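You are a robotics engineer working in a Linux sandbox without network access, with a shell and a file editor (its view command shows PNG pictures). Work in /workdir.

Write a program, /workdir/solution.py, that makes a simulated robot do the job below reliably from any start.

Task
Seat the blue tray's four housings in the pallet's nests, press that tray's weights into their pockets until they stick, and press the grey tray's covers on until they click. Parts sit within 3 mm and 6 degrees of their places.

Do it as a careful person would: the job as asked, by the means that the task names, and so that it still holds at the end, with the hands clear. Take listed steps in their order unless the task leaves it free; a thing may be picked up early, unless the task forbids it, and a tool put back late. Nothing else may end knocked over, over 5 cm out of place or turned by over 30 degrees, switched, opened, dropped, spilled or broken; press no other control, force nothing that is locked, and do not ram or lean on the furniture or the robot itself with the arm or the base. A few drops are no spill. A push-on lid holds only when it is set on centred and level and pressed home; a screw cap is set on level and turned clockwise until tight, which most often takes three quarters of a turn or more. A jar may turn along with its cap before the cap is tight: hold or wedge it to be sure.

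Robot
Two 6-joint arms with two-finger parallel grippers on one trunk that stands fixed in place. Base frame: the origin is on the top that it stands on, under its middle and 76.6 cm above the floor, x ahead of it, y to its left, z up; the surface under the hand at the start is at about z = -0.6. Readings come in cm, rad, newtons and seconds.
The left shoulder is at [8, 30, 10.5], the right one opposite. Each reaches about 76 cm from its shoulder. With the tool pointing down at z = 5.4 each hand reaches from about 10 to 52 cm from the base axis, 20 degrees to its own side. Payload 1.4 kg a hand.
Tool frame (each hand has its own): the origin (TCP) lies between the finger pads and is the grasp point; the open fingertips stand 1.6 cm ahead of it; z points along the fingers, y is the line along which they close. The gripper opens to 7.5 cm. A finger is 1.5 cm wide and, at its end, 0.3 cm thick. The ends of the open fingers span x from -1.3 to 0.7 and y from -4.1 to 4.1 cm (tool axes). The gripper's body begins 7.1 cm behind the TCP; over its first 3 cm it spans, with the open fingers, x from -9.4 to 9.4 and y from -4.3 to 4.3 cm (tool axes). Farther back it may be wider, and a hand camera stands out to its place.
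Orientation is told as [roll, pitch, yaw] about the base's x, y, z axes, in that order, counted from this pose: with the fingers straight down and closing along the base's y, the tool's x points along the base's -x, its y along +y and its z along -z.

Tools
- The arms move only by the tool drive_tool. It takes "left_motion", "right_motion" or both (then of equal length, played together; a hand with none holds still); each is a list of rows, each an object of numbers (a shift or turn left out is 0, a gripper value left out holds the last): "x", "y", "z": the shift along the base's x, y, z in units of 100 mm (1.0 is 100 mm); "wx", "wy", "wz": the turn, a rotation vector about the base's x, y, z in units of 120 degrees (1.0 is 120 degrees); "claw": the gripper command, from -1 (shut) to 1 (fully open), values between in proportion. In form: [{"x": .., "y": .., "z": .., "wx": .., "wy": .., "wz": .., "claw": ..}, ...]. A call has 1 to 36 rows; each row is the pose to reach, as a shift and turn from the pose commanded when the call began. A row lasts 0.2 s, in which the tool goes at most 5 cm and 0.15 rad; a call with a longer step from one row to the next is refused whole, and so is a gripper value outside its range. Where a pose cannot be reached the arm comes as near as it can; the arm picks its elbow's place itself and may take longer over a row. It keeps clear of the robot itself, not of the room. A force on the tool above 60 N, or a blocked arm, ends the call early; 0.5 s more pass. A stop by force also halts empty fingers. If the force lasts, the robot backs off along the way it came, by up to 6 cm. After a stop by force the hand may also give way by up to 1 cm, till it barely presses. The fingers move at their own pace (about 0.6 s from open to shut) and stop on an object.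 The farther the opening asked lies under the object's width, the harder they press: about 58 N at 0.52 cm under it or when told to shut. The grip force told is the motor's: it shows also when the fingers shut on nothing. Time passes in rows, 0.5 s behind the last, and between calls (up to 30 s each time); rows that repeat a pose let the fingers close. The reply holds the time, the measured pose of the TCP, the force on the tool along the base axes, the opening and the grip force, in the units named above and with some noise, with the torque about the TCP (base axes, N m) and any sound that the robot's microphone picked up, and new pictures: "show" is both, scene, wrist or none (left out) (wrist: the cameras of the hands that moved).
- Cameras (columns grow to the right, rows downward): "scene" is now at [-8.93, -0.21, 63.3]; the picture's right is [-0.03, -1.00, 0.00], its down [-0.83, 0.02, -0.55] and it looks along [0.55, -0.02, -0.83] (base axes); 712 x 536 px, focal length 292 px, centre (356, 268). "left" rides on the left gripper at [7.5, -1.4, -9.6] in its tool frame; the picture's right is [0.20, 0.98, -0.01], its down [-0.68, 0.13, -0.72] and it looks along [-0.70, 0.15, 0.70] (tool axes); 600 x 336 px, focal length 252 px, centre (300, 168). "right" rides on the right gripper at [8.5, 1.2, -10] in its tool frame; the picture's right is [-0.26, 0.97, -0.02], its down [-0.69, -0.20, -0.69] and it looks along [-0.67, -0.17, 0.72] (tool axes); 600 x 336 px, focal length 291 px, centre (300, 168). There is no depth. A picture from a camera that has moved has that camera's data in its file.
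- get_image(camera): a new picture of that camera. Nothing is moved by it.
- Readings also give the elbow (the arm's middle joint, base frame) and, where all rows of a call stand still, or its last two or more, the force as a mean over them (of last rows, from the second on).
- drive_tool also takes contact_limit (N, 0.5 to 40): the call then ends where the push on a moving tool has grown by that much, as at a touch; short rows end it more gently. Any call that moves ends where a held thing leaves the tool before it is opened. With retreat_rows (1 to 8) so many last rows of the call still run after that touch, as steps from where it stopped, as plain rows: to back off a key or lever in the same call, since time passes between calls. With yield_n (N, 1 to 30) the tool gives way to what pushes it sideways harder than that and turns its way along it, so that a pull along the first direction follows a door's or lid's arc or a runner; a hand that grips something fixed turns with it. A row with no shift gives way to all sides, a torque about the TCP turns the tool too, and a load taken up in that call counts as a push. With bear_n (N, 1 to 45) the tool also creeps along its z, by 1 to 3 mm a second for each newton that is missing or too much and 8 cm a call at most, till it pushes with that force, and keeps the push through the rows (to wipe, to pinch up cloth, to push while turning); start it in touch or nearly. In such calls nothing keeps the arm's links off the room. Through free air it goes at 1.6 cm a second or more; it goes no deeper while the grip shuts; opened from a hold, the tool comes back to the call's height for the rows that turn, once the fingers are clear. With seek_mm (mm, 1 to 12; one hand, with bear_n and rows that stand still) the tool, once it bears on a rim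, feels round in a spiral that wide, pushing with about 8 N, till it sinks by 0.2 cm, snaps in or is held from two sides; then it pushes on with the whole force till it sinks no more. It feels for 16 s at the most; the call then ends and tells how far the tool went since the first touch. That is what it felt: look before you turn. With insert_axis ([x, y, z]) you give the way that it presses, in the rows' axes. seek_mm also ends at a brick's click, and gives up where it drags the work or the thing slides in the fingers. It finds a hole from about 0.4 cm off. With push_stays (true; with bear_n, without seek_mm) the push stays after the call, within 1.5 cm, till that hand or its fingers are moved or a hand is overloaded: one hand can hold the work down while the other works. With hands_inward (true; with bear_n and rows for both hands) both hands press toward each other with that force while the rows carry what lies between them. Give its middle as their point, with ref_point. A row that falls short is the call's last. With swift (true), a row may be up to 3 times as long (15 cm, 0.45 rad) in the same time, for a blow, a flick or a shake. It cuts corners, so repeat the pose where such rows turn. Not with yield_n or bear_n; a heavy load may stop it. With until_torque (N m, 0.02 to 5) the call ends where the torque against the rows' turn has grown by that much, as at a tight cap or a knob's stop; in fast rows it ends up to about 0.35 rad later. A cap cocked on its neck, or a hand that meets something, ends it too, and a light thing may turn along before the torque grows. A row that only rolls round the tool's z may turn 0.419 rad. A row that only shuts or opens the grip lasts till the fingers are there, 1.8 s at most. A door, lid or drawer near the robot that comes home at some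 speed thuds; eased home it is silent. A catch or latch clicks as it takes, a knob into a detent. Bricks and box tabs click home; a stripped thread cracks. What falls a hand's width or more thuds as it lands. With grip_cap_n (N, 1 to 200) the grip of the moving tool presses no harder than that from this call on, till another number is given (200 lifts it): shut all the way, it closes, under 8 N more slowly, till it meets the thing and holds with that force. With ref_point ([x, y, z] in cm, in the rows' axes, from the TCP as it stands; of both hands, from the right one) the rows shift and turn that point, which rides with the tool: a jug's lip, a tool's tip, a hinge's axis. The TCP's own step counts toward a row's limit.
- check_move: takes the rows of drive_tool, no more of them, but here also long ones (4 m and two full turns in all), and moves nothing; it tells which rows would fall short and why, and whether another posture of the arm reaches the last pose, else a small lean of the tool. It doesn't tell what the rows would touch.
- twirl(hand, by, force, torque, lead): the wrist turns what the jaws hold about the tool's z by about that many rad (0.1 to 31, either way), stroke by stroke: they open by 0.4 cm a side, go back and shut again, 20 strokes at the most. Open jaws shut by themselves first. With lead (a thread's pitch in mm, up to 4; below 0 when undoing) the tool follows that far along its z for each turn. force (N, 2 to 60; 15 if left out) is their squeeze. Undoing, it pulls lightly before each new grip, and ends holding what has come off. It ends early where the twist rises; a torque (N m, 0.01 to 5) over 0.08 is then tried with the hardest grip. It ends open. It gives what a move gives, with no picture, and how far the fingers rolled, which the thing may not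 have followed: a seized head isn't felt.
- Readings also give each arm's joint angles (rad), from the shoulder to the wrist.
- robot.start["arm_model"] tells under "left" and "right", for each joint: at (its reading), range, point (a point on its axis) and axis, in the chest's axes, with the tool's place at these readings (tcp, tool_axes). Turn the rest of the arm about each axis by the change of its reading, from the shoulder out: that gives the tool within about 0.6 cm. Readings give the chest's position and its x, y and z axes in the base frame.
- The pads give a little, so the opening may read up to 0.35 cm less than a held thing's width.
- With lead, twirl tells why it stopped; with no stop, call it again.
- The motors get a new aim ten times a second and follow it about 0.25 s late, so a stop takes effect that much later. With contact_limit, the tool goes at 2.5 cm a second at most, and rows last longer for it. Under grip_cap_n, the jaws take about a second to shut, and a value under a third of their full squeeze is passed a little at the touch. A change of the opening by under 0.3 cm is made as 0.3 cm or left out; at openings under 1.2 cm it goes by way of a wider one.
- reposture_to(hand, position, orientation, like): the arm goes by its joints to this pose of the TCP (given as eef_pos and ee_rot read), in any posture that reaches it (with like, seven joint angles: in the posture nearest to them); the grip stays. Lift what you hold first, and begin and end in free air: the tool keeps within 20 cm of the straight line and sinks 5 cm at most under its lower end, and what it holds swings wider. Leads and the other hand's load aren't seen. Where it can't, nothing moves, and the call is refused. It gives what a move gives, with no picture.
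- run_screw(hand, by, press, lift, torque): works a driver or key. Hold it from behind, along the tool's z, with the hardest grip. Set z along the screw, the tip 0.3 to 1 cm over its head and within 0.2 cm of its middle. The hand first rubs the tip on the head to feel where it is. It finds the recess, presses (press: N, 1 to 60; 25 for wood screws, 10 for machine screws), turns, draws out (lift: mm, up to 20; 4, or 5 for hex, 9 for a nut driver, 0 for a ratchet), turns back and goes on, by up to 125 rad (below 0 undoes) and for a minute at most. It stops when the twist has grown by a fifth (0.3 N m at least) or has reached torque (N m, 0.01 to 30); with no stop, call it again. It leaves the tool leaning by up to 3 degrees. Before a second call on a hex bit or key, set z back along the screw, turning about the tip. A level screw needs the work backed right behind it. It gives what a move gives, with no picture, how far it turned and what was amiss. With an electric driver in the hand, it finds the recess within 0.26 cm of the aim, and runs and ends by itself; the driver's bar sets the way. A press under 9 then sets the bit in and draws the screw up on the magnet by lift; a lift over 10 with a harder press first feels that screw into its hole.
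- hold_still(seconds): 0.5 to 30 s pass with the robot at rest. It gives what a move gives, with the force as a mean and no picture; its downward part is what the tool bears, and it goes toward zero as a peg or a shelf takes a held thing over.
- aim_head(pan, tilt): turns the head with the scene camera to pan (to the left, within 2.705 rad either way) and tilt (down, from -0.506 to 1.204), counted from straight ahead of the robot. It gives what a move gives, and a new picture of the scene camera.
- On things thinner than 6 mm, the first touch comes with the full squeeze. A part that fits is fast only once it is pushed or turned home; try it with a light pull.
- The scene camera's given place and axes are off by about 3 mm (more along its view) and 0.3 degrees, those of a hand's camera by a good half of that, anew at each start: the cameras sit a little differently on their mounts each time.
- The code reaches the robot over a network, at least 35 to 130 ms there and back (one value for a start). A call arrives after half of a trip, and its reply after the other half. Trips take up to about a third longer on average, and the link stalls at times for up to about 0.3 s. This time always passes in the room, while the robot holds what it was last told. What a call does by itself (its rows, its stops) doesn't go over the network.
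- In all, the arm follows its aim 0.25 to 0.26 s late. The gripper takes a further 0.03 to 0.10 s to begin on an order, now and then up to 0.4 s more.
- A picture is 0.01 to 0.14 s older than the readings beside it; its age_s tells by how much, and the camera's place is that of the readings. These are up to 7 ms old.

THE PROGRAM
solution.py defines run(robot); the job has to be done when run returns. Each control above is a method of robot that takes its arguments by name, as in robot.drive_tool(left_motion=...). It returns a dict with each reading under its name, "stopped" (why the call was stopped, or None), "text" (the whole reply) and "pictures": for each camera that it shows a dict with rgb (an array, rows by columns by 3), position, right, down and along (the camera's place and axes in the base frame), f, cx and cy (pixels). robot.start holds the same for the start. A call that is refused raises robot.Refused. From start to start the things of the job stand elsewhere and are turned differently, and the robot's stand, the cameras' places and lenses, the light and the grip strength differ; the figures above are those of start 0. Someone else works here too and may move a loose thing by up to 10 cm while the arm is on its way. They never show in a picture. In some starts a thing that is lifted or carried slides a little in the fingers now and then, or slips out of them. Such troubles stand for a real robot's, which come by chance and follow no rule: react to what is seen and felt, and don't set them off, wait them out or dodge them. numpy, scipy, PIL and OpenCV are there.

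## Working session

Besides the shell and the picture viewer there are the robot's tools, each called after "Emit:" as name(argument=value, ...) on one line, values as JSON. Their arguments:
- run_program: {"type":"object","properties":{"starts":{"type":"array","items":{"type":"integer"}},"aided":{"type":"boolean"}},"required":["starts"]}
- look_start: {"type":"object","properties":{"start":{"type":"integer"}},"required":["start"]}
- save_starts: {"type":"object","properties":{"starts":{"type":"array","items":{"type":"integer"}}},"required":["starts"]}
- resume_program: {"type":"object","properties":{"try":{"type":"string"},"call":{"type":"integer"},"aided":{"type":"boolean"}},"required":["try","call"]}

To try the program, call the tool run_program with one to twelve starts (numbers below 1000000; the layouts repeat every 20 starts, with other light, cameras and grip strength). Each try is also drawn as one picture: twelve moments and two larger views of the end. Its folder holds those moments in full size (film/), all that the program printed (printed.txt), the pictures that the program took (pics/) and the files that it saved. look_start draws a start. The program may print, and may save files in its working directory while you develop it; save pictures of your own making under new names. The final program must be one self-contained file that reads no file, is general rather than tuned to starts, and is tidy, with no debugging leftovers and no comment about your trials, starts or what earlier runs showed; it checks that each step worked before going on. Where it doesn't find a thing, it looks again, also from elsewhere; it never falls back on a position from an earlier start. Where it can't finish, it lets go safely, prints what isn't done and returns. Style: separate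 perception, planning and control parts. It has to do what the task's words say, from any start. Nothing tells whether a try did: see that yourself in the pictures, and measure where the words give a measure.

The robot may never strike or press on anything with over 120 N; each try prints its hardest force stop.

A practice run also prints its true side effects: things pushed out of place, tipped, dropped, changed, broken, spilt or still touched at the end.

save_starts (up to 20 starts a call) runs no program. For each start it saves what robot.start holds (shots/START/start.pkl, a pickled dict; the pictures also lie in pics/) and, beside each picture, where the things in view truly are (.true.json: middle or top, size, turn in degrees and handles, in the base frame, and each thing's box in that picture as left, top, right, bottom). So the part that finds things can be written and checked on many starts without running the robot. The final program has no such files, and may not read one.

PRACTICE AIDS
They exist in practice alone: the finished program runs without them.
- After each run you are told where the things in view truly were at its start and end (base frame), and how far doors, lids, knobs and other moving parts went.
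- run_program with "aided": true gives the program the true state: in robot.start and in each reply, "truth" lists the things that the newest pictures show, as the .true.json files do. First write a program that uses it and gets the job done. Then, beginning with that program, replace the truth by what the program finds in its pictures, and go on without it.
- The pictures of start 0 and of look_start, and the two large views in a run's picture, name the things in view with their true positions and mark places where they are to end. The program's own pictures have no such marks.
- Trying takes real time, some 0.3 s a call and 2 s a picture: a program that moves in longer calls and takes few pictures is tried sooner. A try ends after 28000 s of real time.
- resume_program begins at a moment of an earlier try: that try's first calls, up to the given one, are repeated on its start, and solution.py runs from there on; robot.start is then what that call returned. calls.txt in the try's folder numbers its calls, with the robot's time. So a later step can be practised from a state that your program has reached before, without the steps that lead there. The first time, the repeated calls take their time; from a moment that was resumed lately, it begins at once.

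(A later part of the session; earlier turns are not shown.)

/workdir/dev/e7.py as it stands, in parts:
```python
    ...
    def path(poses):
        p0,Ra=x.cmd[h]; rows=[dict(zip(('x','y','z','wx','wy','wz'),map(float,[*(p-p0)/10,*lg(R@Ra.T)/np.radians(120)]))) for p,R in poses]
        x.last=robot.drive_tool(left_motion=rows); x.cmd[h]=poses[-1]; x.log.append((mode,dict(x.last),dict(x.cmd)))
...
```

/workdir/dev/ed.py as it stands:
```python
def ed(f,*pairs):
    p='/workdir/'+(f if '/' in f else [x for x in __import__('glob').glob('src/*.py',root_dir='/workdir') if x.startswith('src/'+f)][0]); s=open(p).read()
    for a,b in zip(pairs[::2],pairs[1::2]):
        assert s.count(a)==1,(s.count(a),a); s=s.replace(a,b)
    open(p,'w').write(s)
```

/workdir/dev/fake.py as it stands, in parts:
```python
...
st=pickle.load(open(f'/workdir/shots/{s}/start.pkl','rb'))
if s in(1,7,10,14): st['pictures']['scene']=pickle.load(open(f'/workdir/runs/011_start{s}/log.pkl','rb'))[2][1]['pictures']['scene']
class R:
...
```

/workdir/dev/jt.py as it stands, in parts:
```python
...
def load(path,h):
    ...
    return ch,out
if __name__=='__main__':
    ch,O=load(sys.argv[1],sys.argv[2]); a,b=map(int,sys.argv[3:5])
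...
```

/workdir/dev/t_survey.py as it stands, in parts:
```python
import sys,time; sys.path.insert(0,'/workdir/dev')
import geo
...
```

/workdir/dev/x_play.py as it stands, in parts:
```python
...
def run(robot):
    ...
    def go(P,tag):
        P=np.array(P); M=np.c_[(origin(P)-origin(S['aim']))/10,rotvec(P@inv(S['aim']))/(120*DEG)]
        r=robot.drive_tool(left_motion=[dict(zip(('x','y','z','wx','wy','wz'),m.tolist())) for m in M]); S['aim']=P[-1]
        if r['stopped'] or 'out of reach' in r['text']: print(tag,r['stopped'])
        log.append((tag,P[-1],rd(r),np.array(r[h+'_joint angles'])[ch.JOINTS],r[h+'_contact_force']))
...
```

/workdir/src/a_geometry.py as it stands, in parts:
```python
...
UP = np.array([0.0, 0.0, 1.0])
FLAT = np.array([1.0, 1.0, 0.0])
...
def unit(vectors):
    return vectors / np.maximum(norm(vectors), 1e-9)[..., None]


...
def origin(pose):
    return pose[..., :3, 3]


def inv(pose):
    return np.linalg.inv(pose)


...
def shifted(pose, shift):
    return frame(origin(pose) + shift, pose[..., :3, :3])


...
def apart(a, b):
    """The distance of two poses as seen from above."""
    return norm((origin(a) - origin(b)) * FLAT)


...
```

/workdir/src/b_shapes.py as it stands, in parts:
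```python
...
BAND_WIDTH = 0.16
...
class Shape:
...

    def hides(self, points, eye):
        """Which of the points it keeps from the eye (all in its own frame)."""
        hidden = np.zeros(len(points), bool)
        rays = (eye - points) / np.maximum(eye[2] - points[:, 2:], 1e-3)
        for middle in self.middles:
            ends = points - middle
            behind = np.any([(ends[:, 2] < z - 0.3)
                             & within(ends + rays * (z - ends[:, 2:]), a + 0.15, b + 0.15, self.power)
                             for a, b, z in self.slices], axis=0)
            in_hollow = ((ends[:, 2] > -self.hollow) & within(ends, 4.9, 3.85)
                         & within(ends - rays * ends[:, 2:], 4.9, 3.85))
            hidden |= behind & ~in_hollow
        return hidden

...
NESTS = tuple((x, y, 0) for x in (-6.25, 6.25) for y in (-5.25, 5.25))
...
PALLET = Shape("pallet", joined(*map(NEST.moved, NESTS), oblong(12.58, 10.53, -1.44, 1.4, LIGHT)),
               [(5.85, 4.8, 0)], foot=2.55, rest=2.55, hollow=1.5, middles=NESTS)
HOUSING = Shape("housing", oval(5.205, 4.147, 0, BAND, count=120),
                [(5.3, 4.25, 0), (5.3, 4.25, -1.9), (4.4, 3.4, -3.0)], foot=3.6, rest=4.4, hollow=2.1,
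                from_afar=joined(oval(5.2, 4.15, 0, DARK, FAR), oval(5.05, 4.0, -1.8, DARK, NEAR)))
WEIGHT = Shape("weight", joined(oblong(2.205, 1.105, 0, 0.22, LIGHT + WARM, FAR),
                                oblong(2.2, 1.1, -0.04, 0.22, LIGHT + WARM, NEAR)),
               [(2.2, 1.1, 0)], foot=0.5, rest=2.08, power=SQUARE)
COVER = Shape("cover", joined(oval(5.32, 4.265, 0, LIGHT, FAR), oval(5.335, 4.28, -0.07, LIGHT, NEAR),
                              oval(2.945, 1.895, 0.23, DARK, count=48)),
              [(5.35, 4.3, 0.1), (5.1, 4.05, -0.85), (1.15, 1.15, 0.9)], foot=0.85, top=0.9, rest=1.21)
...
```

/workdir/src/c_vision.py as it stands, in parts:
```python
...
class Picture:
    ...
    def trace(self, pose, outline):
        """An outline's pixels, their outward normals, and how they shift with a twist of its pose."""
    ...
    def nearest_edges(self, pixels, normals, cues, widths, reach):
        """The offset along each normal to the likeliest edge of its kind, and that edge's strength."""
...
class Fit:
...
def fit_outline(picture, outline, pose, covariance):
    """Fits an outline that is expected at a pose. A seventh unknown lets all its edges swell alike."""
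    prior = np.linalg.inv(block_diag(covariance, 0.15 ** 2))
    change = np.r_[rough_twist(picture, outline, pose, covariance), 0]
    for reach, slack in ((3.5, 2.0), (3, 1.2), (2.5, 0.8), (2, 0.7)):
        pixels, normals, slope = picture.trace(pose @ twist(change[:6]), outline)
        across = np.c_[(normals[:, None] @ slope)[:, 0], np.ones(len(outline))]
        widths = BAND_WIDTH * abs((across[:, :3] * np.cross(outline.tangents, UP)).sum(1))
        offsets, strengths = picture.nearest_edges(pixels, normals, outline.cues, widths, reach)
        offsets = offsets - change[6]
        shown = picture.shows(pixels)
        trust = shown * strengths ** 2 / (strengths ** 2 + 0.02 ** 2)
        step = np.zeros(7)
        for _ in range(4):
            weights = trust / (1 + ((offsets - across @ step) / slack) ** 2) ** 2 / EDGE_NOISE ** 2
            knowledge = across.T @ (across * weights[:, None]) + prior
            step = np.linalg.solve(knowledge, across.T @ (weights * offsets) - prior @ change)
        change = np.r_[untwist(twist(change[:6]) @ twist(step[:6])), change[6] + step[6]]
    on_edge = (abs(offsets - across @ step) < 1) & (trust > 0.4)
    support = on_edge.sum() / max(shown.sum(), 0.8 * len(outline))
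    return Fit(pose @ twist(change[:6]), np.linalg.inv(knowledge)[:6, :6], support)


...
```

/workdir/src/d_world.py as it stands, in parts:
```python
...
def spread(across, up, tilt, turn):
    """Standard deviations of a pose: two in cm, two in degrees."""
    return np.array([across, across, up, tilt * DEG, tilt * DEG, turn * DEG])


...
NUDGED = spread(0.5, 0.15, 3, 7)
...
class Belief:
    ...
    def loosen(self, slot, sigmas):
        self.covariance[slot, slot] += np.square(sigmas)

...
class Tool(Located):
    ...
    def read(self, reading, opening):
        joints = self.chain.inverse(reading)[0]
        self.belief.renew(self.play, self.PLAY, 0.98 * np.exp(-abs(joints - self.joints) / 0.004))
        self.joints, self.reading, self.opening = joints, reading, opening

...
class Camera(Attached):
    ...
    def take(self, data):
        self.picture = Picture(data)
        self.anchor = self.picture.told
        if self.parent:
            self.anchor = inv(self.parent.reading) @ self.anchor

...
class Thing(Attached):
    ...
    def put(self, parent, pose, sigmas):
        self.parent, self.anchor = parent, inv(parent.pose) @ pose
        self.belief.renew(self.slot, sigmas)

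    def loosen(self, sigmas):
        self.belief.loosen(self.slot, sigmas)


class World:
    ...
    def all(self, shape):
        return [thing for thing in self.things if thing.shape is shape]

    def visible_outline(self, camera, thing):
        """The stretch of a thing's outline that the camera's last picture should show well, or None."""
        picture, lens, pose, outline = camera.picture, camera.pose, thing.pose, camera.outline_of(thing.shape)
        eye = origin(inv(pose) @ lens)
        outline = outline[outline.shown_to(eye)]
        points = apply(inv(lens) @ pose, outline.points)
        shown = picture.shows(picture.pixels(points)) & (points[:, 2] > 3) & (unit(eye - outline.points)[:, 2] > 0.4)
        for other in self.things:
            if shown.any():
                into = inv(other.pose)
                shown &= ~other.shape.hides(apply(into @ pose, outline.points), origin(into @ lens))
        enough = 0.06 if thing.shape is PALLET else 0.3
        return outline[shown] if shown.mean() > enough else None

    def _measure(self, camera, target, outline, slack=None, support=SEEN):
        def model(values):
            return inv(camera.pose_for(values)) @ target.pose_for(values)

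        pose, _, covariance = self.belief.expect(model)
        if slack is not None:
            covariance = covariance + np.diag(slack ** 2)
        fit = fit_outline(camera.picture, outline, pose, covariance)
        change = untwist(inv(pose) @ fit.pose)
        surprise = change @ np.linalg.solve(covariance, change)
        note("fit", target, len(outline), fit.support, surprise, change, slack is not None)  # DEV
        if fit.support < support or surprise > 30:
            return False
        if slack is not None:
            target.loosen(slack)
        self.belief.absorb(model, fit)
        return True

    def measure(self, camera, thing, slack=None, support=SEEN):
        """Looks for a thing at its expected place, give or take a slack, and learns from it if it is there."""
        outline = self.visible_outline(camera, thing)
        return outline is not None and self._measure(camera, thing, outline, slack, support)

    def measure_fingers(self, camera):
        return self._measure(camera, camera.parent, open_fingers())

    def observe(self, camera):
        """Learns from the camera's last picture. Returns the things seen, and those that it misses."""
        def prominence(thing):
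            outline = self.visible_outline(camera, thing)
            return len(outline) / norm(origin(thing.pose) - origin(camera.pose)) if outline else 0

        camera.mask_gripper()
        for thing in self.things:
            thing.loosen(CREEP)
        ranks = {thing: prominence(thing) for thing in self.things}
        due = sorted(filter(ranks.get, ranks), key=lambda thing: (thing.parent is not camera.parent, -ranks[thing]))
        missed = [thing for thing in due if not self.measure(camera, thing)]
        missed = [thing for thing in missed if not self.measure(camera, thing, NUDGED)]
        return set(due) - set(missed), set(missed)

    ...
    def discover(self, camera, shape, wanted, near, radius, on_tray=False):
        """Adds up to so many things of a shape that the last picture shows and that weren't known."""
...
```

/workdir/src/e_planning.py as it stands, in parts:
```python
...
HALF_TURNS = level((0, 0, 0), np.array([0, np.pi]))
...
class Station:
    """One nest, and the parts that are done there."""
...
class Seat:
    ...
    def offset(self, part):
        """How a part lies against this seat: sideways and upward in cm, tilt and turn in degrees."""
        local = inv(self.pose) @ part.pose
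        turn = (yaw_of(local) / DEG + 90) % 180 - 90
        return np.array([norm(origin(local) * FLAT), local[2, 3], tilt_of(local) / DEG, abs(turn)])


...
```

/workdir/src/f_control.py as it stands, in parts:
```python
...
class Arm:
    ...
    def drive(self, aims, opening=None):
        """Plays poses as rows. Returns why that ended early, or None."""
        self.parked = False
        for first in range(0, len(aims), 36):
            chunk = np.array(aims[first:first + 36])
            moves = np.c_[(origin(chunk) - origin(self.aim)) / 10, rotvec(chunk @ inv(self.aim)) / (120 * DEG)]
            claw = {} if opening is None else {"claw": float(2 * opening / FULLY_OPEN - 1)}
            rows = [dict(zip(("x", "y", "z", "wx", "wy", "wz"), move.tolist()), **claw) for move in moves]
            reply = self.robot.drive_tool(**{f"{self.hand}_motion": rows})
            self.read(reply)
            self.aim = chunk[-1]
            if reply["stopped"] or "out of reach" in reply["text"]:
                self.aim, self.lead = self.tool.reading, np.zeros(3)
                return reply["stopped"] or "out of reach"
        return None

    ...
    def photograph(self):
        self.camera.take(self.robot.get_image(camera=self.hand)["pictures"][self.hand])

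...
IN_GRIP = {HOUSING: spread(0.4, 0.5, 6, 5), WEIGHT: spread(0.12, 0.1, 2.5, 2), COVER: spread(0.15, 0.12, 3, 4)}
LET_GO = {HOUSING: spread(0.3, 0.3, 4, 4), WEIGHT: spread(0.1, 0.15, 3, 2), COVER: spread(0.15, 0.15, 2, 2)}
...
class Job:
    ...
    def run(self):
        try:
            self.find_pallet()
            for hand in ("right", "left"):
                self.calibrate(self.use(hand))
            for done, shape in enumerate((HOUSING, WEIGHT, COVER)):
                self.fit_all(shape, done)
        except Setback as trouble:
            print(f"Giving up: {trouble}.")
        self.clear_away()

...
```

```bash
cd /workdir && cat > dev/show.sh <<'E'
# usage: show.sh rundir from to
awk -v a=$2 -v b=$3 '{ if (match($0,/#[0-9]+/)) n=substr($0,RSTART+1,RLENGTH-1)+0; if (n>=a && n<=b) print }' $1/out.txt | sed -E 's/ +/ /g; s/ t[0-9]+ / /; s/\[ /[/g; s/ \]/]/g' | cut -c1-${4:-230}
E
sh dev/show.sh runs/015_start14 311 334; for s in 0 7 10 14; do grep -A9 'let_go [a-z]* C' runs/015_start$s/out.txt | grep '< let_go' | head -5; done
cat > dev/ov.py <<'E'
import sys,cv2,numpy as np
d=sys.argv[1]; ns=list(map(int,sys.argv[2].split(','))); x0,y0,x1,y1=map(int,(sys.argv[3] if len(sys.argv)>3 else '0,0,1200,672').split(',')); k=float(sys.argv[4]) if len(sys.argv)>4 else 1
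ims=[cv2.resize(cv2.imread(f'{d}/ov/{n:04d}.jpg')[y0:y1,x0:x1],None,fx=k,fy=k,interpolation=cv2.INTER_CUBIC if k>1 else cv2.INTER_AREA) for n in ns]
for i,n in zip(ims,ns): cv2.putText(i,str(n),(4,i.shape[0]-6),0,.6,(0,255,255),2)
c=max(1,min(len(ims),1600//ims[0].shape[1]))
while len(ims)%c: ims.append(ims[0]*0)
cv2.imwrite('/workdir/v/a.png',np.vstack([np.hstack(ims[i:i+c]) for i in range(0,len(ims),c)]))
E
```

```text
 #311 pick.settle.steer l2 [19.82 -15.17 3.59] e [0.07 -0.16 -0.05] F [2 -7 5] o 3.2
 #312 g.pick.grip l3 [19.85 -15.11 3.61] e [0.1 -0.1 -0.03] F [-1 1 1] o 2.11
 #313 pick.rise.steer l3 [19.87 -15.27 5.24] e [0.01 -0.17 0.13] F [-2 6 -1] o 2.11
 #314 LOOK C9:94/1.00/0 H1:67/0.97/1 W6:60/1.00/3 P0:80/0.95/2 C11:62/1.00/0 H3:39/0.92/1 W7:27/0.93/0
 C9 err [0.07 -0.19 -0.06] yaw 0.1 tilt 1.2/1 inhand [-0.07 0. 0.05 0.32 0.14 -0.02]
> bring left C9 [39.15 8.96 4.81]
 #315 g.bring.travel l16 [38.86 7.5 11.08] e [-0. -0.01 -0.13] F [4 -3 1] o 2.11
 #316 LOOK C9:95/0.89/0 H3:102/1.00/1 C12:115/0.97/0 P0:53/0.96/2 W7:60/1.00/2 H2:38/0.79/1 H1:39/0.77/7
 H2 err [-0.26 0.19 -0.16] yaw 0.3 tilt 6.6/0 W8 err [0.16 -0.03 -0.12] yaw 0.8 tilt 1.6/0 C9 err [0.13 -0.1 -0.04] yaw 0.4 tilt 5.5/6 inhand [-0.07 0.01 0.04 0.08 0.11 -0.08]
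 #317 bring.settle.steer l5 [38.82 7.57 8.05] e [-0.22 0.18 0.01] F [3 -2 1] o 2.11
 #318 bring.settle.steer l2 [38.9 7.42 8.16] e [-0.13 0.01 0.09] F [-4 2 -2] o 2.11
 #319 bring.settle.steer l2 [38.95 7.47 8.2] e [-0.08 0.06 0.13] F [-5 3 -2] o 2.11
 #320 bring.settle.steer l2 [38.97 7.49 8.17] e [-0.06 0.08 0.1] F [-4 2 -1] o 2.11
 #321 bring.settle.steer l2 [38.96 7.49 8.16] e [-0.07 0.08 0.09] F [-1 0 1] o 2.11
 #322 bring.settle.steer l2 [38.96 7.46 7.99] e [-0.07 0.05 -0.08] F [-6 4 -1] o 2.11
 #323 bring.settle.steer l2 [39. 7.49 7.99] e [-0.03 0.08 -0.08] F [-6 4 -2] o 2.11
 #324 LOOK C9:95/0.83/1 H3:103/0.90/3 P0:65/0.95/5 C12:108/0.94/1 W7:60/1.00/0
 H2 err [-0.36 0.19 -0.17] yaw 0.2 tilt 6.6/0 W8 err [0.06 -0.03 -0.13] yaw -0.2 tilt 1.6/0 C9 err [0.17 -0.02 -0.05] yaw 0.5 tilt 5.8/6 inhand [-0.06 -0. 0.02 0.01 0.08 0.08]
< bring offset [0.07 1.04 0.78 0.28] [-0.08 0.08 1.04] 
> lower left C9 [39.31 8.93 4.66]
 #325 g.lower.steer l2 [38.98 7.45 7.88] e [-0.07 0.05 0.12] F [-4 1 1] o 2.11
 #326 g.lower.steer l2 [38.96 7.42 7.83] e [-0.1 0.03 0.17] F [0 0 2] o 2.11
 #327 g.lower.steer l2 [39. 7.41 7.55] e [-0.04 0.01 0.05] F [2 -2 7] o 2.11
< lower offset [0.02 0.5 0.89 0.21] [-0.05 -0.01 0.5] 
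 #328 transfer.press_home.push l5 [38.77 7.51 6.8] e [-0.23 0.1 -0.75] F [1 -2 26] o 2.11
 #329 transfer.press_home.push l3 [38.62 7.54 6.33] e [-0.38 0.13 -1.22] F [5 -4 36] o 2.11
 #330 transfer.press_home.push l3 [38.53 7.54 6.13] e [-0.47 0.13 -1.42] F [6 -5 49] o 2.11
 #331 transfer.press_home.push l6 [38.91 7.47 7.45] e [-0.09 0.06 -0.1] F [3 -2 3] o 2.11
> let_go left C9 [39.31 8.93 4.66]
 #332 g.let_go.grip l3 [38.93 7.42 7.52] e [-0.07 0.01 -0.03] F [-2 1 0] o 3.24
 #333 let_go.rise.steer l3 [38.95 7.4 8.84] e [0.01 -0.02 -0.18] F [-2 1 -2] o 3.24
 #334 LOOK C9:102/0.87/18 H3:90/1.00/1 P0:69/0.90/3 C12:111/0.95/0 W7:60/1.00/0
 H2 err [-0.29 0.12 -0.14] yaw 0.2 tilt 4.7/0 W8 err [0.12 -0.1 -0.11] yaw -0.0 tilt 2.3/0 C9 err [0.22 -0.15 -0.18] yaw 1.7 tilt 3.1/5
< let_go offset [0.07 0.27 6.5 1.47] [-0.07 0.05 0.26] 
< transfer offset [0.07 0.27 6.5 1.47] [-0.07 0.05 0.26] 
> transfer left C9 [39.34 8.93 4.7]
> pick left C9 [39.34 8.93 4.7]
< let_go offset [ 0.12 -0.05  1.17  0.45] [-0.04 -0.11 -0.05] 
< let_go offset [0.29 0.18 2.26 1.01] [-0.22 -0.19  0.19] 
< let_go offset [0.08 0.02 0.59 0.18] [-0.    0.08  0.02] 
< let_go offset [0.09 0.   0.19 0.18] [-0.09 -0.02  0.  ] 
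< let_go offset [0.12 0.03 0.24 0.07] [-0.03 -0.11  0.03] 
< let_go offset [ 0.12 -0.05  0.16  0.12] [-0.05 -0.11 -0.05] 
< let_go offset [ 0.07 -0.07  0.31  0.42] [ 0.05  0.05 -0.07] 
< let_go offset [ 0.1  -0.01  0.26  0.61] [-0.   -0.1  -0.01] 
< let_go offset [0.13 0.28 1.62 0.74] [ 0.02 -0.12  0.28] 
< let_go offset [0.13 0.01 0.08 0.35] [-0.01 -0.13  0.01] 
< let_go offset [0.2  0.07 0.77 0.7 ] [0.19 0.05 0.08] 
< let_go offset [0.51 0.24 4.93 2.34] [0.37 0.33 0.26] 
< let_go offset [ 0.15  0.3  11.63  1.62] [0.09 0.07 0.32] 
< let_go offset [0.32 0.08 4.61 0.44] [-0.22 -0.23  0.05] 
< let_go offset [0.1  0.03 1.35 0.09] [0.09 0.02 0.03] 
< let_go offset [0.07 0.27 6.5  1.47] [-0.07  0.05  0.26] 
< let_go offset [0.03 0.25 5.13 1.04] [-0.04 -0.01  0.24] 
< let_go offset [0.2  0.21 2.67 0.41] [-0.17  0.1   0.21] 
< let_go offset [0.19 0.19 1.45 0.58] [-0.15  0.1   0.19] 
```

```bash
cd /workdir && sh dev/show.sh runs/015_start0 297 325 | grep -v steer; python3 dev/ov.py runs/015_start0 $(sh dev/show.sh runs/015_start0 297 325 | grep LOOK | tail -4 | sed -E 's/ #([0-9]+).*/\1/' | paste -sd,) 200,0,1000,520
```

```text
 #297 g.pick.travel r14 [25.09 -20.53 6.61] e [-0.01 -0.19 -0.06] F [2 1 1] o 3.2
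 #298 LOOK C12:106/0.97/3 C11:116/0.98/6 H4:51/1.00/6 C9:61/1.00/2 C10:61/0.93/1 P0:59/0.97/18 W8:57/0.98/4 H3:49/1.00/1 W7:31/1.00/4
 C12 err [-0.01 -0.41 0.08] yaw -0.4 tilt 0.1/0
 #300 LOOK C12:103/0.96/0 C11:112/0.98/0 C9:55/0.95/0 P0:53/1.00/7 C10:45/0.91/0 W8:34/0.91/3
 C12 err [-0.01 -0.42 0.07] yaw -0.3 tilt 0.1/0
 #303 g.pick.grip r3 [25.32 -20.2 2.27] e [-0.03 0.04 -0.] F [1 0 2] o 2.16
 #305 LOOK C12:100/0.96/1 C11:110/0.98/1 P0:66/1.00/6 C10:63/0.89/1 W8:35/0.89/1
 C12 err [-0.02 -0.45 0.06] yaw -0.3 tilt 0.1/0 inhand [-0.07 -0.06 0.05 -0.2 0.03 0.2]
> bring right C12 [23.12 3.46 4.57]
 #306 g.bring.travel r14 [21.81 5. 10.58] e [-0.37 0.23 0.21] F [-2 -3 -1] o 2.16
 #307 LOOK C12:99/0.93/0 H1:97/0.98/4 H3:77/0.97/1 P0:53/0.87/0 W8:60/1.00/2 W6:60/1.00/1
 H2 err [0.12 -0.4 0.13] yaw 1.6 tilt 1.7/0 W5 err [0.05 -0.45 0.37] yaw -0.9 tilt 1.1/0 C12 err [0.14 -0.42 0.06] yaw -0.5 tilt 1.0/1 inhand [-0.08 -0.06 0.07 -0.21 0.06 0.35]
 #313 LOOK C12:99/0.92/3 H1:96/0.97/1 P0:64/0.86/1 H3:65/0.97/0 H4:38/0.97/1 W8:58/1.00/0 W6:60/1.00/0
 H2 err [0.12 -0.41 0.14] yaw 1.6 tilt 1.7/0 W5 err [0.06 -0.46 0.37] yaw -0.9 tilt 1.1/0 C12 err [0.03 -0.48 0.03] yaw 0.1 tilt 2.0/2 inhand [-0.09 -0.04 0.08 -0.19 0.05 0.41]
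< bring offset [0.05 0.88 0.43 0.47] [-0.04 -0. 0.88] 
> lower right C12 [23.12 3.45 4.59]
< lower offset [0.05 0.08 0.46 0.39] [0. -0.05 0.08] 
 #320 transfer.press_home.push r4 [22.26 4.5 5.85] e [-0.1 -0.23 -0.52] F [-1 0 25] o 2.16
 #321 transfer.press_home.push r3 [22.23 4.46 5.33] e [-0.13 -0.27 -1.04] F [0 0 30] o 2.16 heard: snap
 #322 transfer.press_home.push r4 [22.33 4.65 6.31] e [-0.03 -0.08 -0.06] F [-1 -3 -2] o 2.16
> let_go right C12 [23.12 3.45 4.59]
 #323 g.let_go.grip r3 [22.32 4.67 6.33] e [-0.04 -0.06 -0.04] F [-1 -2 -1] o 3.17
 #325 LOOK C12:98/0.94/1 H1:87/0.85/2 P0:65/0.86/1 H3:67/0.97/0 W8:60/1.00/0 W6:60/1.00/0
 H2 err [0.12 -0.38 0.14] yaw 1.4 tilt 1.2/0 W5 err [0.06 -0.44 0.37] yaw -1.9 tilt 1.0/0 C12 err [0.04 -0.49 0.09] yaw -0.1 tilt 0.0/0
< let_go offset [0.12 -0.05 1.17 0.45] [-0.04 -0.11 -0.05] 
< transfer offset [0.12 -0.05 1.17 0.45] [-0.04 -0.11 -0.05] 
> transfer right C9 [35.5 4.76 4.52]
> pick right C9 [35.5 4.76 4.52]
```

View /workdir/v/a.png

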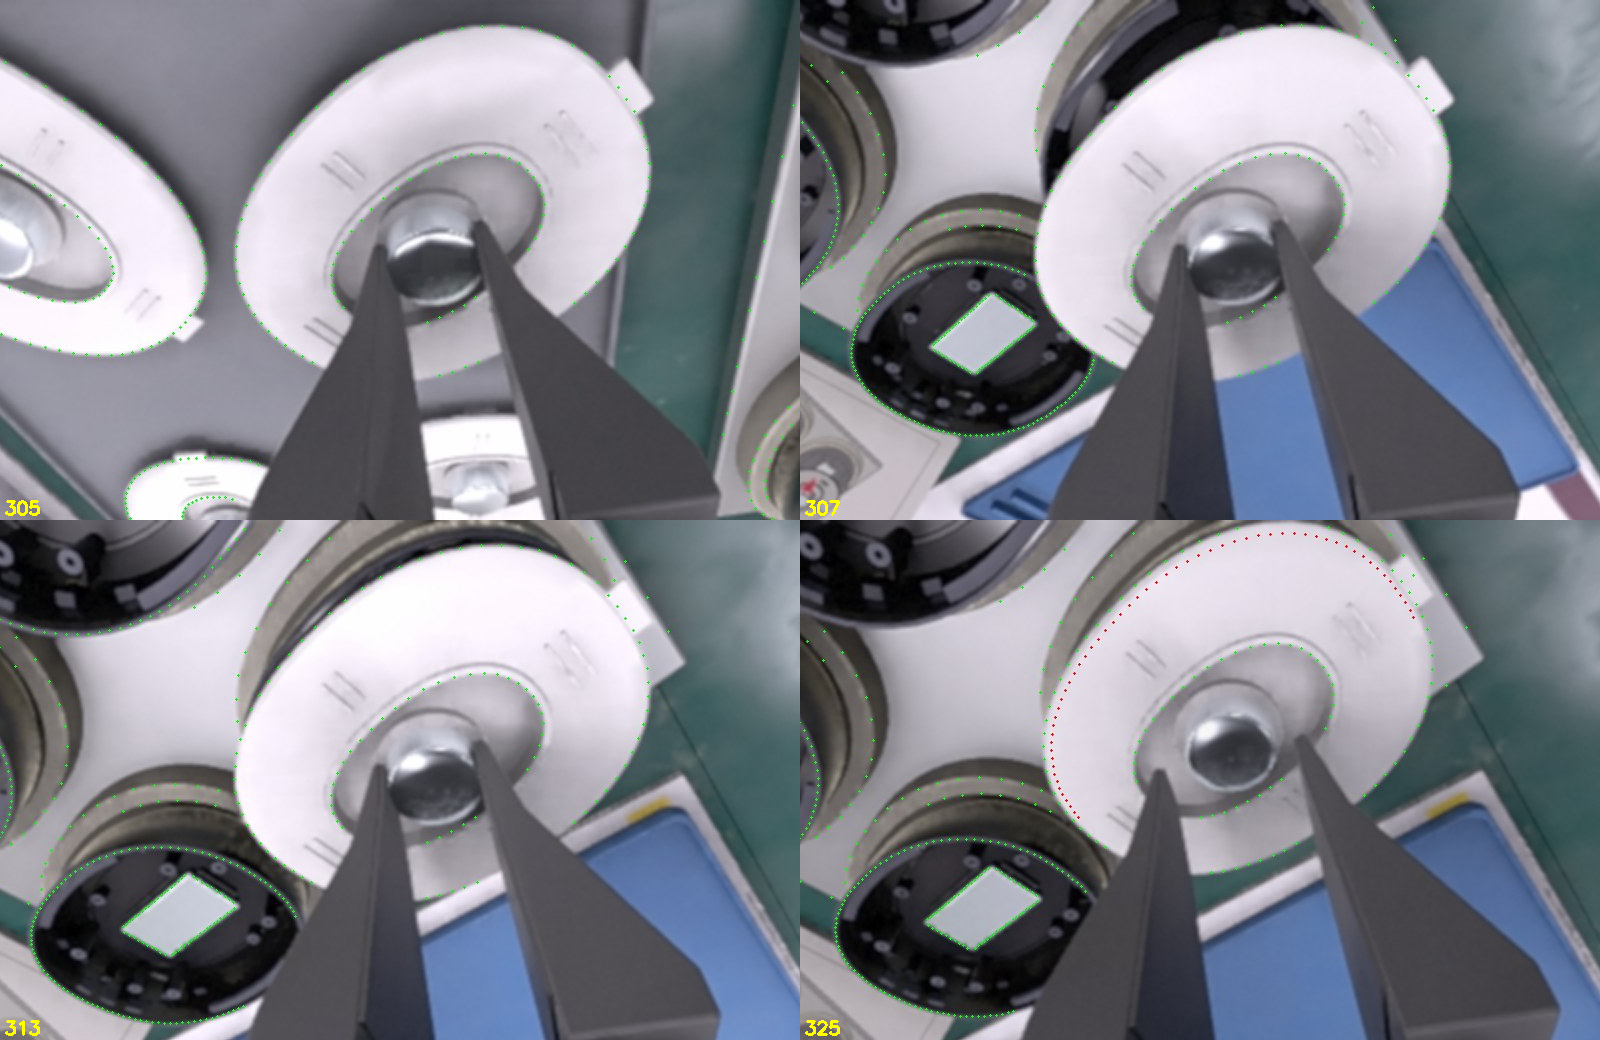

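```bash
cd /workdir && python3 - <<'E'
import sys; sys.path.insert(0,'dev')
from ed import ed
ed('b','''    def hides(self, points, eye):
        """Which of the points it keeps from the eye (all in its own frame)."""''','''    def hides(self, points, eye, own):
        """Which of the points, its own or another thing's, it keeps from the eye (all in its own frame)."""''','ends[:, 2] < z - 0.3)','ends[:, 2] < z - (0.3 if own else 0))')
ed('d','origin(into @ lens))','origin(into @ lens), other is thing)',
'''    def observe(self, camera):
        """Learns from the camera's last picture. Returns the things seen, and those that it misses."""''','''    def observe(self, camera, movable=()):
        """Learns from the camera's last picture. Returns the things seen, and those that it misses."""''',
'if not self.measure(camera, thing, NUDGED)]','if not (thing in movable and self.measure(camera, thing, NUDGED))]',
'0.06 if thing.shape is PALLET else 0.3','0.06 if thing.shape is PALLET else 0.35',
'note("fit", target, len(outline), fit.support, surprise, change, slack is not None)','note(fit, target, len(outline), fit.support, surprise, change, slack is not None)')
ed('c','''    return Fit(pose @ twist''','''    Fit.dev = change[6], outline, offsets - across @ step, weights  # DEV
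    return Fit(pose @ twist''')
E
cat > dev/replay.py <<'E'
# puppet replay of a logged run through the current perception
import sys,re,pickle,glob
SRC=''.join(open(f).read() for f in sorted(glob.glob('/workdir/src/*.py')))
for a,b in zip(*[iter(__import__('os').environ.get('SUB','').split('|'))]*2): assert a in SRC,a; SRC=SRC.replace(a,b)
exec(SRC); np.set_printoptions(precision=2,suppress=True,linewidth=220)
FITS=[]; CUR={}
def note(fit,t,n,sup,surp,ch,slack): FITS.append(dict(fit=fit,t=t,npts=n,sup=sup,surp=surp,ch=ch,dev=Fit.dev,held=isinstance(getattr(t,'parent',0),Tool),seated=isinstance(getattr(t,'parent',0),Thing),**CUR))
def replay(d,fast=True,hook=None,upto=1e9):
    L=pickle.load(open(d+'/log.pkl','rb')); ev={}; sh=None
    for l in open(d+'/out.txt'):
        if l.startswith('> pick'): sh=dict(H=HOUSING,W=WEIGHT,C=COVER)[l.split()[3][0]]
        m=re.match(r'  #(\d+) t\d+ (\S+)',l)
        if m: ev[int(m[1])]=(m[2],sh)
    class R: start=L[0][2]
    J=Job(R); W=J.world; part=seat=None; last=''; res=[]; pend=None; snapped=False
    for n,(nm,kw,r) in enumerate(L):
        if n>upto: break
        CUR['n']=n
        if nm=='drive_tool':
            arm=J.arms['left' if 'left_motion' in kw else 'right']; last,sh=ev[n]; pose=part and part.pose; arm.read(r)
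            if r.get('heard')=='snap' or 'snap' in str(r.get('heard')): snapped=True
            if last.endswith('pick.grip'):
                part=min(W.all(sh),key=lambda t:apart(t.pose,arm.tool.pose)); snapped=False
                if arm.tool.opening>.1: part.put(arm.tool,part.pose,IN_GRIP[sh])
            if last.endswith('bring.travel'): part.loosen(IN_GRIP[sh]/3)
            if last.endswith('let_go.grip'):
                st=min(J.stations,key=lambda s:apart(s.seat(HOUSING).pose,pose))
                if apart(st.seat(HOUSING).pose,pose)>3: part.put(W.table,pose,LET_GO[sh]); continue
                seat=st.seat(sh); seat.anchor=seat.anchor@HALF_TURNS[int((inv(seat.pose)@pose)[0,0]<0)]
                if sh is HOUSING: part.put(seat.parent,seat.pose,spread(.04,.02,.3,1.3)); st.parts[sh]=part
                else: part.put(seat.parent,shifted(seat.pose,(origin(pose)-origin(seat.pose))*FLAT),LET_GO[sh]); seat.parent.loosen(spread(.015,0,0,.5))
                J.pallet.loosen(spread(.02,0,0,.1)); pend=sh is COVER
            if 'press_on.rise' in last: part.loosen(spread(.1,.1,2,2)); pend=True
        elif nm=='get_image':
            c=kw['camera']; cam=W.cameras[c]; cam.take(r['pictures'][c]); CUR['cam']=c
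            if 'calibrate' in last and c!='scene': W.measure_fingers(cam)
            seen=W.observe(cam,[J.pallet,part])[0]
            if J.pallet is None:
                J.pallet=W.discover(cam,PALLET,1,np.array([30.,0,0]),40)[0]; J.stations=[Station(J.pallet,x) for x in NESTS]
                for s in(HOUSING,WEIGHT,COVER): J.discover(cam,s)
            if pend and snapped:
                e=origin(part.pose)-origin(seat.pose); u=unit((origin(cam.pose)-origin(seat.pose))*FLAT)
                res.append((part.shape.name[0]+c[0],n,np.r_[e@u,e@np.cross(UP,u),e[2],seat.offset(part)[2:]]))
                if fast:
                    if part.shape is COVER: part.put(seat.parent,seat.pose,spread(.05,.02,.3,.7))
                    else: part.put(seat.parent,seat.pose,spread(.1,.02,.3,2))
            pend=None
            if hook: hook(n,J,cam,seen,r)
    return J,res
if __name__=='__main__':
    for d in sys.argv[1:]:
        FITS.clear(); J,res=replay(d,upto=305 if d.endswith(('015_start10','015_start14')) else 1e9); print(d)
        for x in res: print('  ',*x)
        for c in('left','right'):
            print('   swell',c,*[f"{s.name[0]}{k[0]} {np.mean(v):.2f}±{np.std(v):.2f}" for s in(PALLET,HOUSING,WEIGHT,COVER) for k in('tray','held','seated') if len(v:=[f['dev'][0] for f in FITS if f['cam']==c and getattr(f['t'],'shape',0) is s and f['sup']>.7 and (f[k] if k!='tray' else not f['held'] and not f['seated'])])>1])
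E
export OMP_NUM_THREADS=1; export SUB='covariance, 0.15 ** 2|covariance, 0.5 ** 2'; python3 dev/replay.py runs/015_start{0,7} > /tmp/r1 & python3 dev/replay.py runs/015_start{10,14} > /tmp/r2; wait; cat /tmp/r1 /tmp/r2
```

```text
runs/015_start0
   wl 129 [0.06 0.01 0.12 0.58 0.84]
   wl 212 [0.03 0.02 0.07 1.26 0.03]
   wl 243 [0.06 0.04 0.1  0.45 1.3 ]
   wl 295 [0.04 0.03 0.12 0.93 0.09]
   cr 325 [ 0.07 -0.05  0.06  0.46  0.35]
   cl 385 [ 0.07 -0.02  0.06  0.98  0.57]
   cr 411 [ 0.11  0.03 -0.01  0.13  0.28]
   cr 440 [ 0.11 -0.03  0.05  0.37  0.14]
   swell left pt -0.11±0.14 ht 0.20±0.18 hh 0.03±0.10 hs 0.21±0.20 wt 0.41±0.15 wh 0.28±0.14 ws 0.34±0.22 ct -0.28±0.19 ch -0.34±0.05 cs -0.17±0.06
   swell right pt -0.18±0.14 ht 0.21±0.07 hs 0.21±0.11 wt 0.41±0.11 ws 0.15±0.19 ct -0.19±0.12 ch -0.07±0.08 cs -0.06±0.07
runs/015_start7
   wl 128 [0.03 0.02 0.13 0.64 0.8 ]
   wl 189 [0.04 0.01 0.06 0.35 1.67]
   wl 220 [0.02 0.03 0.07 0.37 1.03]
   wl 258 [0.07 0.02 0.14 0.45 0.17]
   cr 289 [ 0.   -0.14 -0.04  0.21  0.12]
   cl 318 [-0.04 -0.04 -0.06  0.4   0.45]
   cr 345 [0.07 0.04 0.   0.16 1.29]
   cr 392 [ 0.05 -0.01  0.1   0.31  3.05]
   swell left pt -0.13±0.14 ht 0.17±0.21 hh 0.00±0.06 hs 0.29±0.29 wt 0.05±0.10 wh 0.07±0.16 ws -0.08±0.15 ct -0.10±0.10 ch 0.09±0.07
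   swell right pt -0.21±0.18 ht 0.13±0.12 hs 0.20±0.15 wt 0.14±0.06 ws -0.11±0.16 ct 0.11±0.09 ch 0.13±0.11 cs 0.05±0.10
runs/015_start10
   wl 140 [0.03 0.02 0.09 0.28 0.42]
   wl 169 [0.01 0.01 0.03 0.18 0.32]
   wl 201 [0.06 0.03 0.12 0.4  0.85]
   wr 253 [ 0.03 -0.02  0.04  0.93  0.16]
   cr 276 [0.04 0.02 0.03 0.32 0.05]
   cr 305 [-0.04  0.01  0.01  0.9   2.12]
   swell left pt -0.10±0.12 ht 0.15±0.15 hh -0.03±0.16 hs 0.34±0.23 wt -0.00±0.11 wh 0.16±0.14 ws -0.17±0.14 ct -0.04±0.06
   swell right pt -0.15±0.16 ht 0.23±0.21 hh -0.09±0.06 hs 0.29±0.21 wt 0.13±0.08 wh 0.05±0.11 ws -0.14±0.19 ct 0.03±0.16 ch 0.15±0.04 cs 0.19±0.03
runs/015_start14
   wl 143 [-0.09  0.04  0.21  2.14  0.86]
   wl 195 [0.12 0.01 0.17 0.23 0.8 ]
   wl 231 [0.08 0.02 0.14 0.43 1.57]
   wl 276 [0.13 0.02 0.21 0.83 1.24]
   cr 301 [0.02 0.02 0.04 0.61 0.77]
   swell left pt -0.17±0.16 ht 0.18±0.17 hh 0.01±0.15 hs 0.24±0.40 wt 0.21±0.14 wh 0.11±0.31 ws 0.04±0.15 ct -0.14±0.13
   swell right pt 0.03±0.06 ht 0.14±0.08 hs 0.35±0.26 wt 0.22±0.06 ws 0.09±0.10 ct -0.08±0.10 ch 0.09±0.05
```

```bash
cd /workdir && cat > dev/resid.py <<'E'
import sys; sys.path.insert(0,'/workdir/dev')
from replay import *
def collect(d):
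    out=[]
    def hook(n,J,cam,seen,r):
        if not cam.parent: return
        for t in seen:
            o=J.world.visible_outline(cam,t)
            if not o: continue
            P=inv(cam.pose)@t.pose; pic=cam.picture; px,nr,sl=pic.trace(P,o); ac=(nr[:,None]@sl)[:,0]; outw=np.cross(o.tangents,UP); gr=(ac[:,:3]*outw).sum(1)
            off,stg=pic.nearest_edges(px,nr,o.cues,BAND_WIDTH*abs(gr),2.5); v=unit(origin(inv(P))-o.points)
            out.append(dict(n=n,s=t.shape.name,id=t.slot[0],k='held' if isinstance(t.parent,Tool) else 'seat' if isinstance(t.parent,Thing) else 'tray',cam=CUR['cam'],P=P,pts=o.points,off=off,stg=stg,gr=gr,gz=ac[:,2],face=(outw*v).sum(1),px=px,nr=nr,W=cam.pose,pal=J.pallet.pose))
    replay(d,hook=hook,upto=305 if d.endswith(('015_start10','015_start14')) else 1e9); pickle.dump(out,open(d+'/resid.pkl','wb'))
for d in sys.argv[1:]: collect(d)
E
export OMP_NUM_THREADS=1; export SUB='covariance, 0.15 ** 2|covariance, 0.4 ** 2'; python3 dev/resid.py runs/015_start{0,7} & python3 dev/resid.py runs/015_start{10,14}; wait
cat > /tmp/a.py <<'E'
import pickle,numpy as np,cv2
rows=[]
for s in(0,7,10,14):
    R=pickle.load(open(f'runs/015_start{s}/resid.pkl','rb')); row=[]
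    for sh,k,z in(('housing','tray',0),('housing','seat',0),('pallet','tray',-.09),('weight','seat',0),('cover','held',0)):
        im=np.full((220,310,3),255,np.uint8); X=np.concatenate([np.c_[r['face'],r['off']][(r['stg']>.02)&(abs(r['pts'][:,2]-z)<.08)] for r in R if r['s']==sh and r['k']==k])
        H=np.histogram2d(-X[:,1],X[:,0],(55,62),((-2.5,2.5),(-1,1)))[0]; H=H/np.maximum(H.max(0),3); im[:]=cv2.resize(255-255*H**.7,(310,220),interpolation=0)[...,None]
        for y in(66,110,154): im[y,::(1 if y==110 else 4)]=(0,0,255)
        im[:,155]=(255,0,0); im[0]=im[:,0]=0; cv2.putText(im,f'{s} {sh} {k}',(4,14),0,.5,(0,0,200)); row.append(im)
    rows.append(np.hstack(row))
cv2.imwrite('v/a.png',np.vstack(rows))
E
python3 /tmp/a.py
```

```text
(no output)
```

View /workdir/v/a.png

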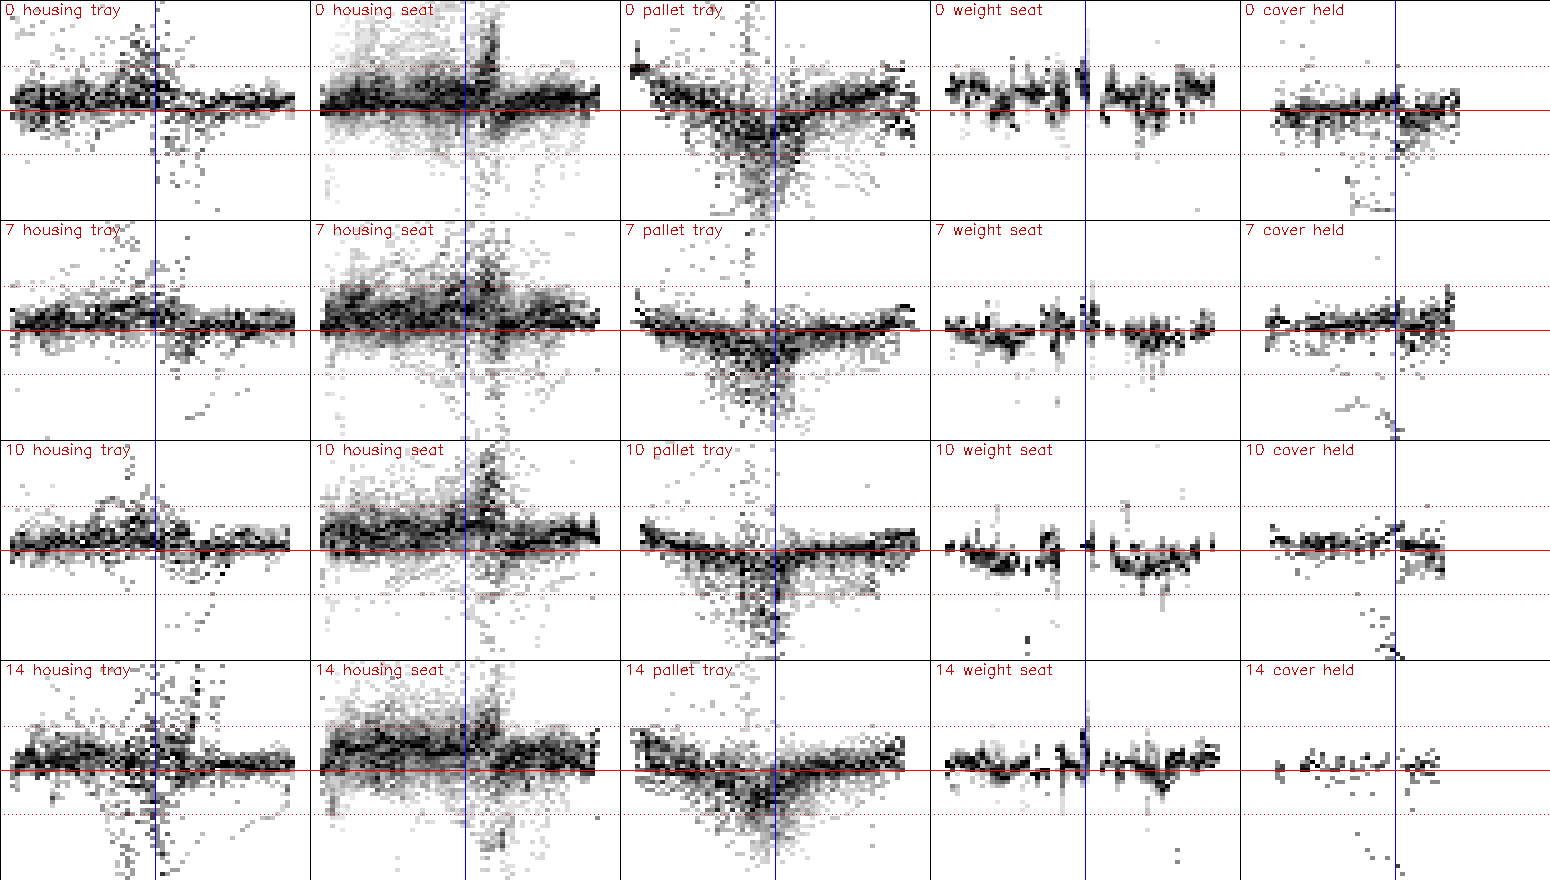

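```bash
cd /workdir && cat > dev/regress.py <<'E'
import pickle,numpy as np
np.set_printoptions(precision=3,suppress=True)
R=sum([pickle.load(open(f'/workdir/runs/015_start{s}/resid.pkl','rb')) for s in(0,7,10,14)],[])
for sh in('pallet','housing','weight','cover'):
  for k in (('seat','tray') if sh=='housing' else ('',)):
    Q=[r for r in R if r['s']==sh and k in r['k']]; g=lambda n:np.concatenate([r[n] for r in Q]); pts,off,stg,gr,gz,face=map(g,('pts','off','stg','gr','gz','face'))
    for z in np.unique(pts[:,2]):
        m=(pts[:,2]==z)&(stg>.02)&(abs(face-.05)>.05); A=np.c_[gr,gz*(face<.05),gz*(face>=.05),np.ones(len(gr))][m]; y=off[m]; w=np.ones(len(y))
        for _ in range(12): x=np.linalg.lstsq(A*w[:,None],y*w,rcond=None)[0]; w=1/(1+((y-A@x)/.8)**2)
        print(sh,k,z,m.sum(),'dr,dzfar,dznear,swell',x,'mad',np.median(abs(y)).round(2),np.median(abs(y-A@x)).round(2))
E
python3 dev/regress.py
```

```text
pallet  -1.44 2187 dr,dzfar,dznear,swell [-0.065 -0.014  0.     0.6  ] mad 0.34 0.27
pallet  -1.365 4977 dr,dzfar,dznear,swell [ 0.027 -0.006  0.011 -0.177] mad 0.22 0.2
pallet  -0.09 10526 dr,dzfar,dznear,swell [-0.023  0.04  -0.049 -0.08 ] mad 0.3 0.26
pallet  0.0 7015 dr,dzfar,dznear,swell [ 0.007  0.001  0.027 -0.085] mad 0.15 0.14
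housing seat 0.0 26496 dr,dzfar,dznear,swell [ 0.006 -0.002  0.01   0.258] mad 0.37 0.28
housing tray 0.0 7470 dr,dzfar,dznear,swell [ 0.005 -0.009  0.017  0.227] mad 0.24 0.19
weight  -0.04 10747 dr,dzfar,dznear,swell [-0.019  0.     0.013  0.476] mad 0.21 0.19
weight  0.0 12636 dr,dzfar,dznear,swell [-0.017 -0.017  0.     0.491] mad 0.23 0.2
cover  -0.07 6216 dr,dzfar,dznear,swell [-0.002 -0.     0.017  0.102] mad 0.14 0.13
cover  0.0 9857 dr,dzfar,dznear,swell [ 0.002 -0.008  0.     0.023] mad 0.15 0.15
cover  0.23 10649 dr,dzfar,dznear,swell [ 0.029  0.01  -0.002 -0.585] mad 0.24 0.19
```

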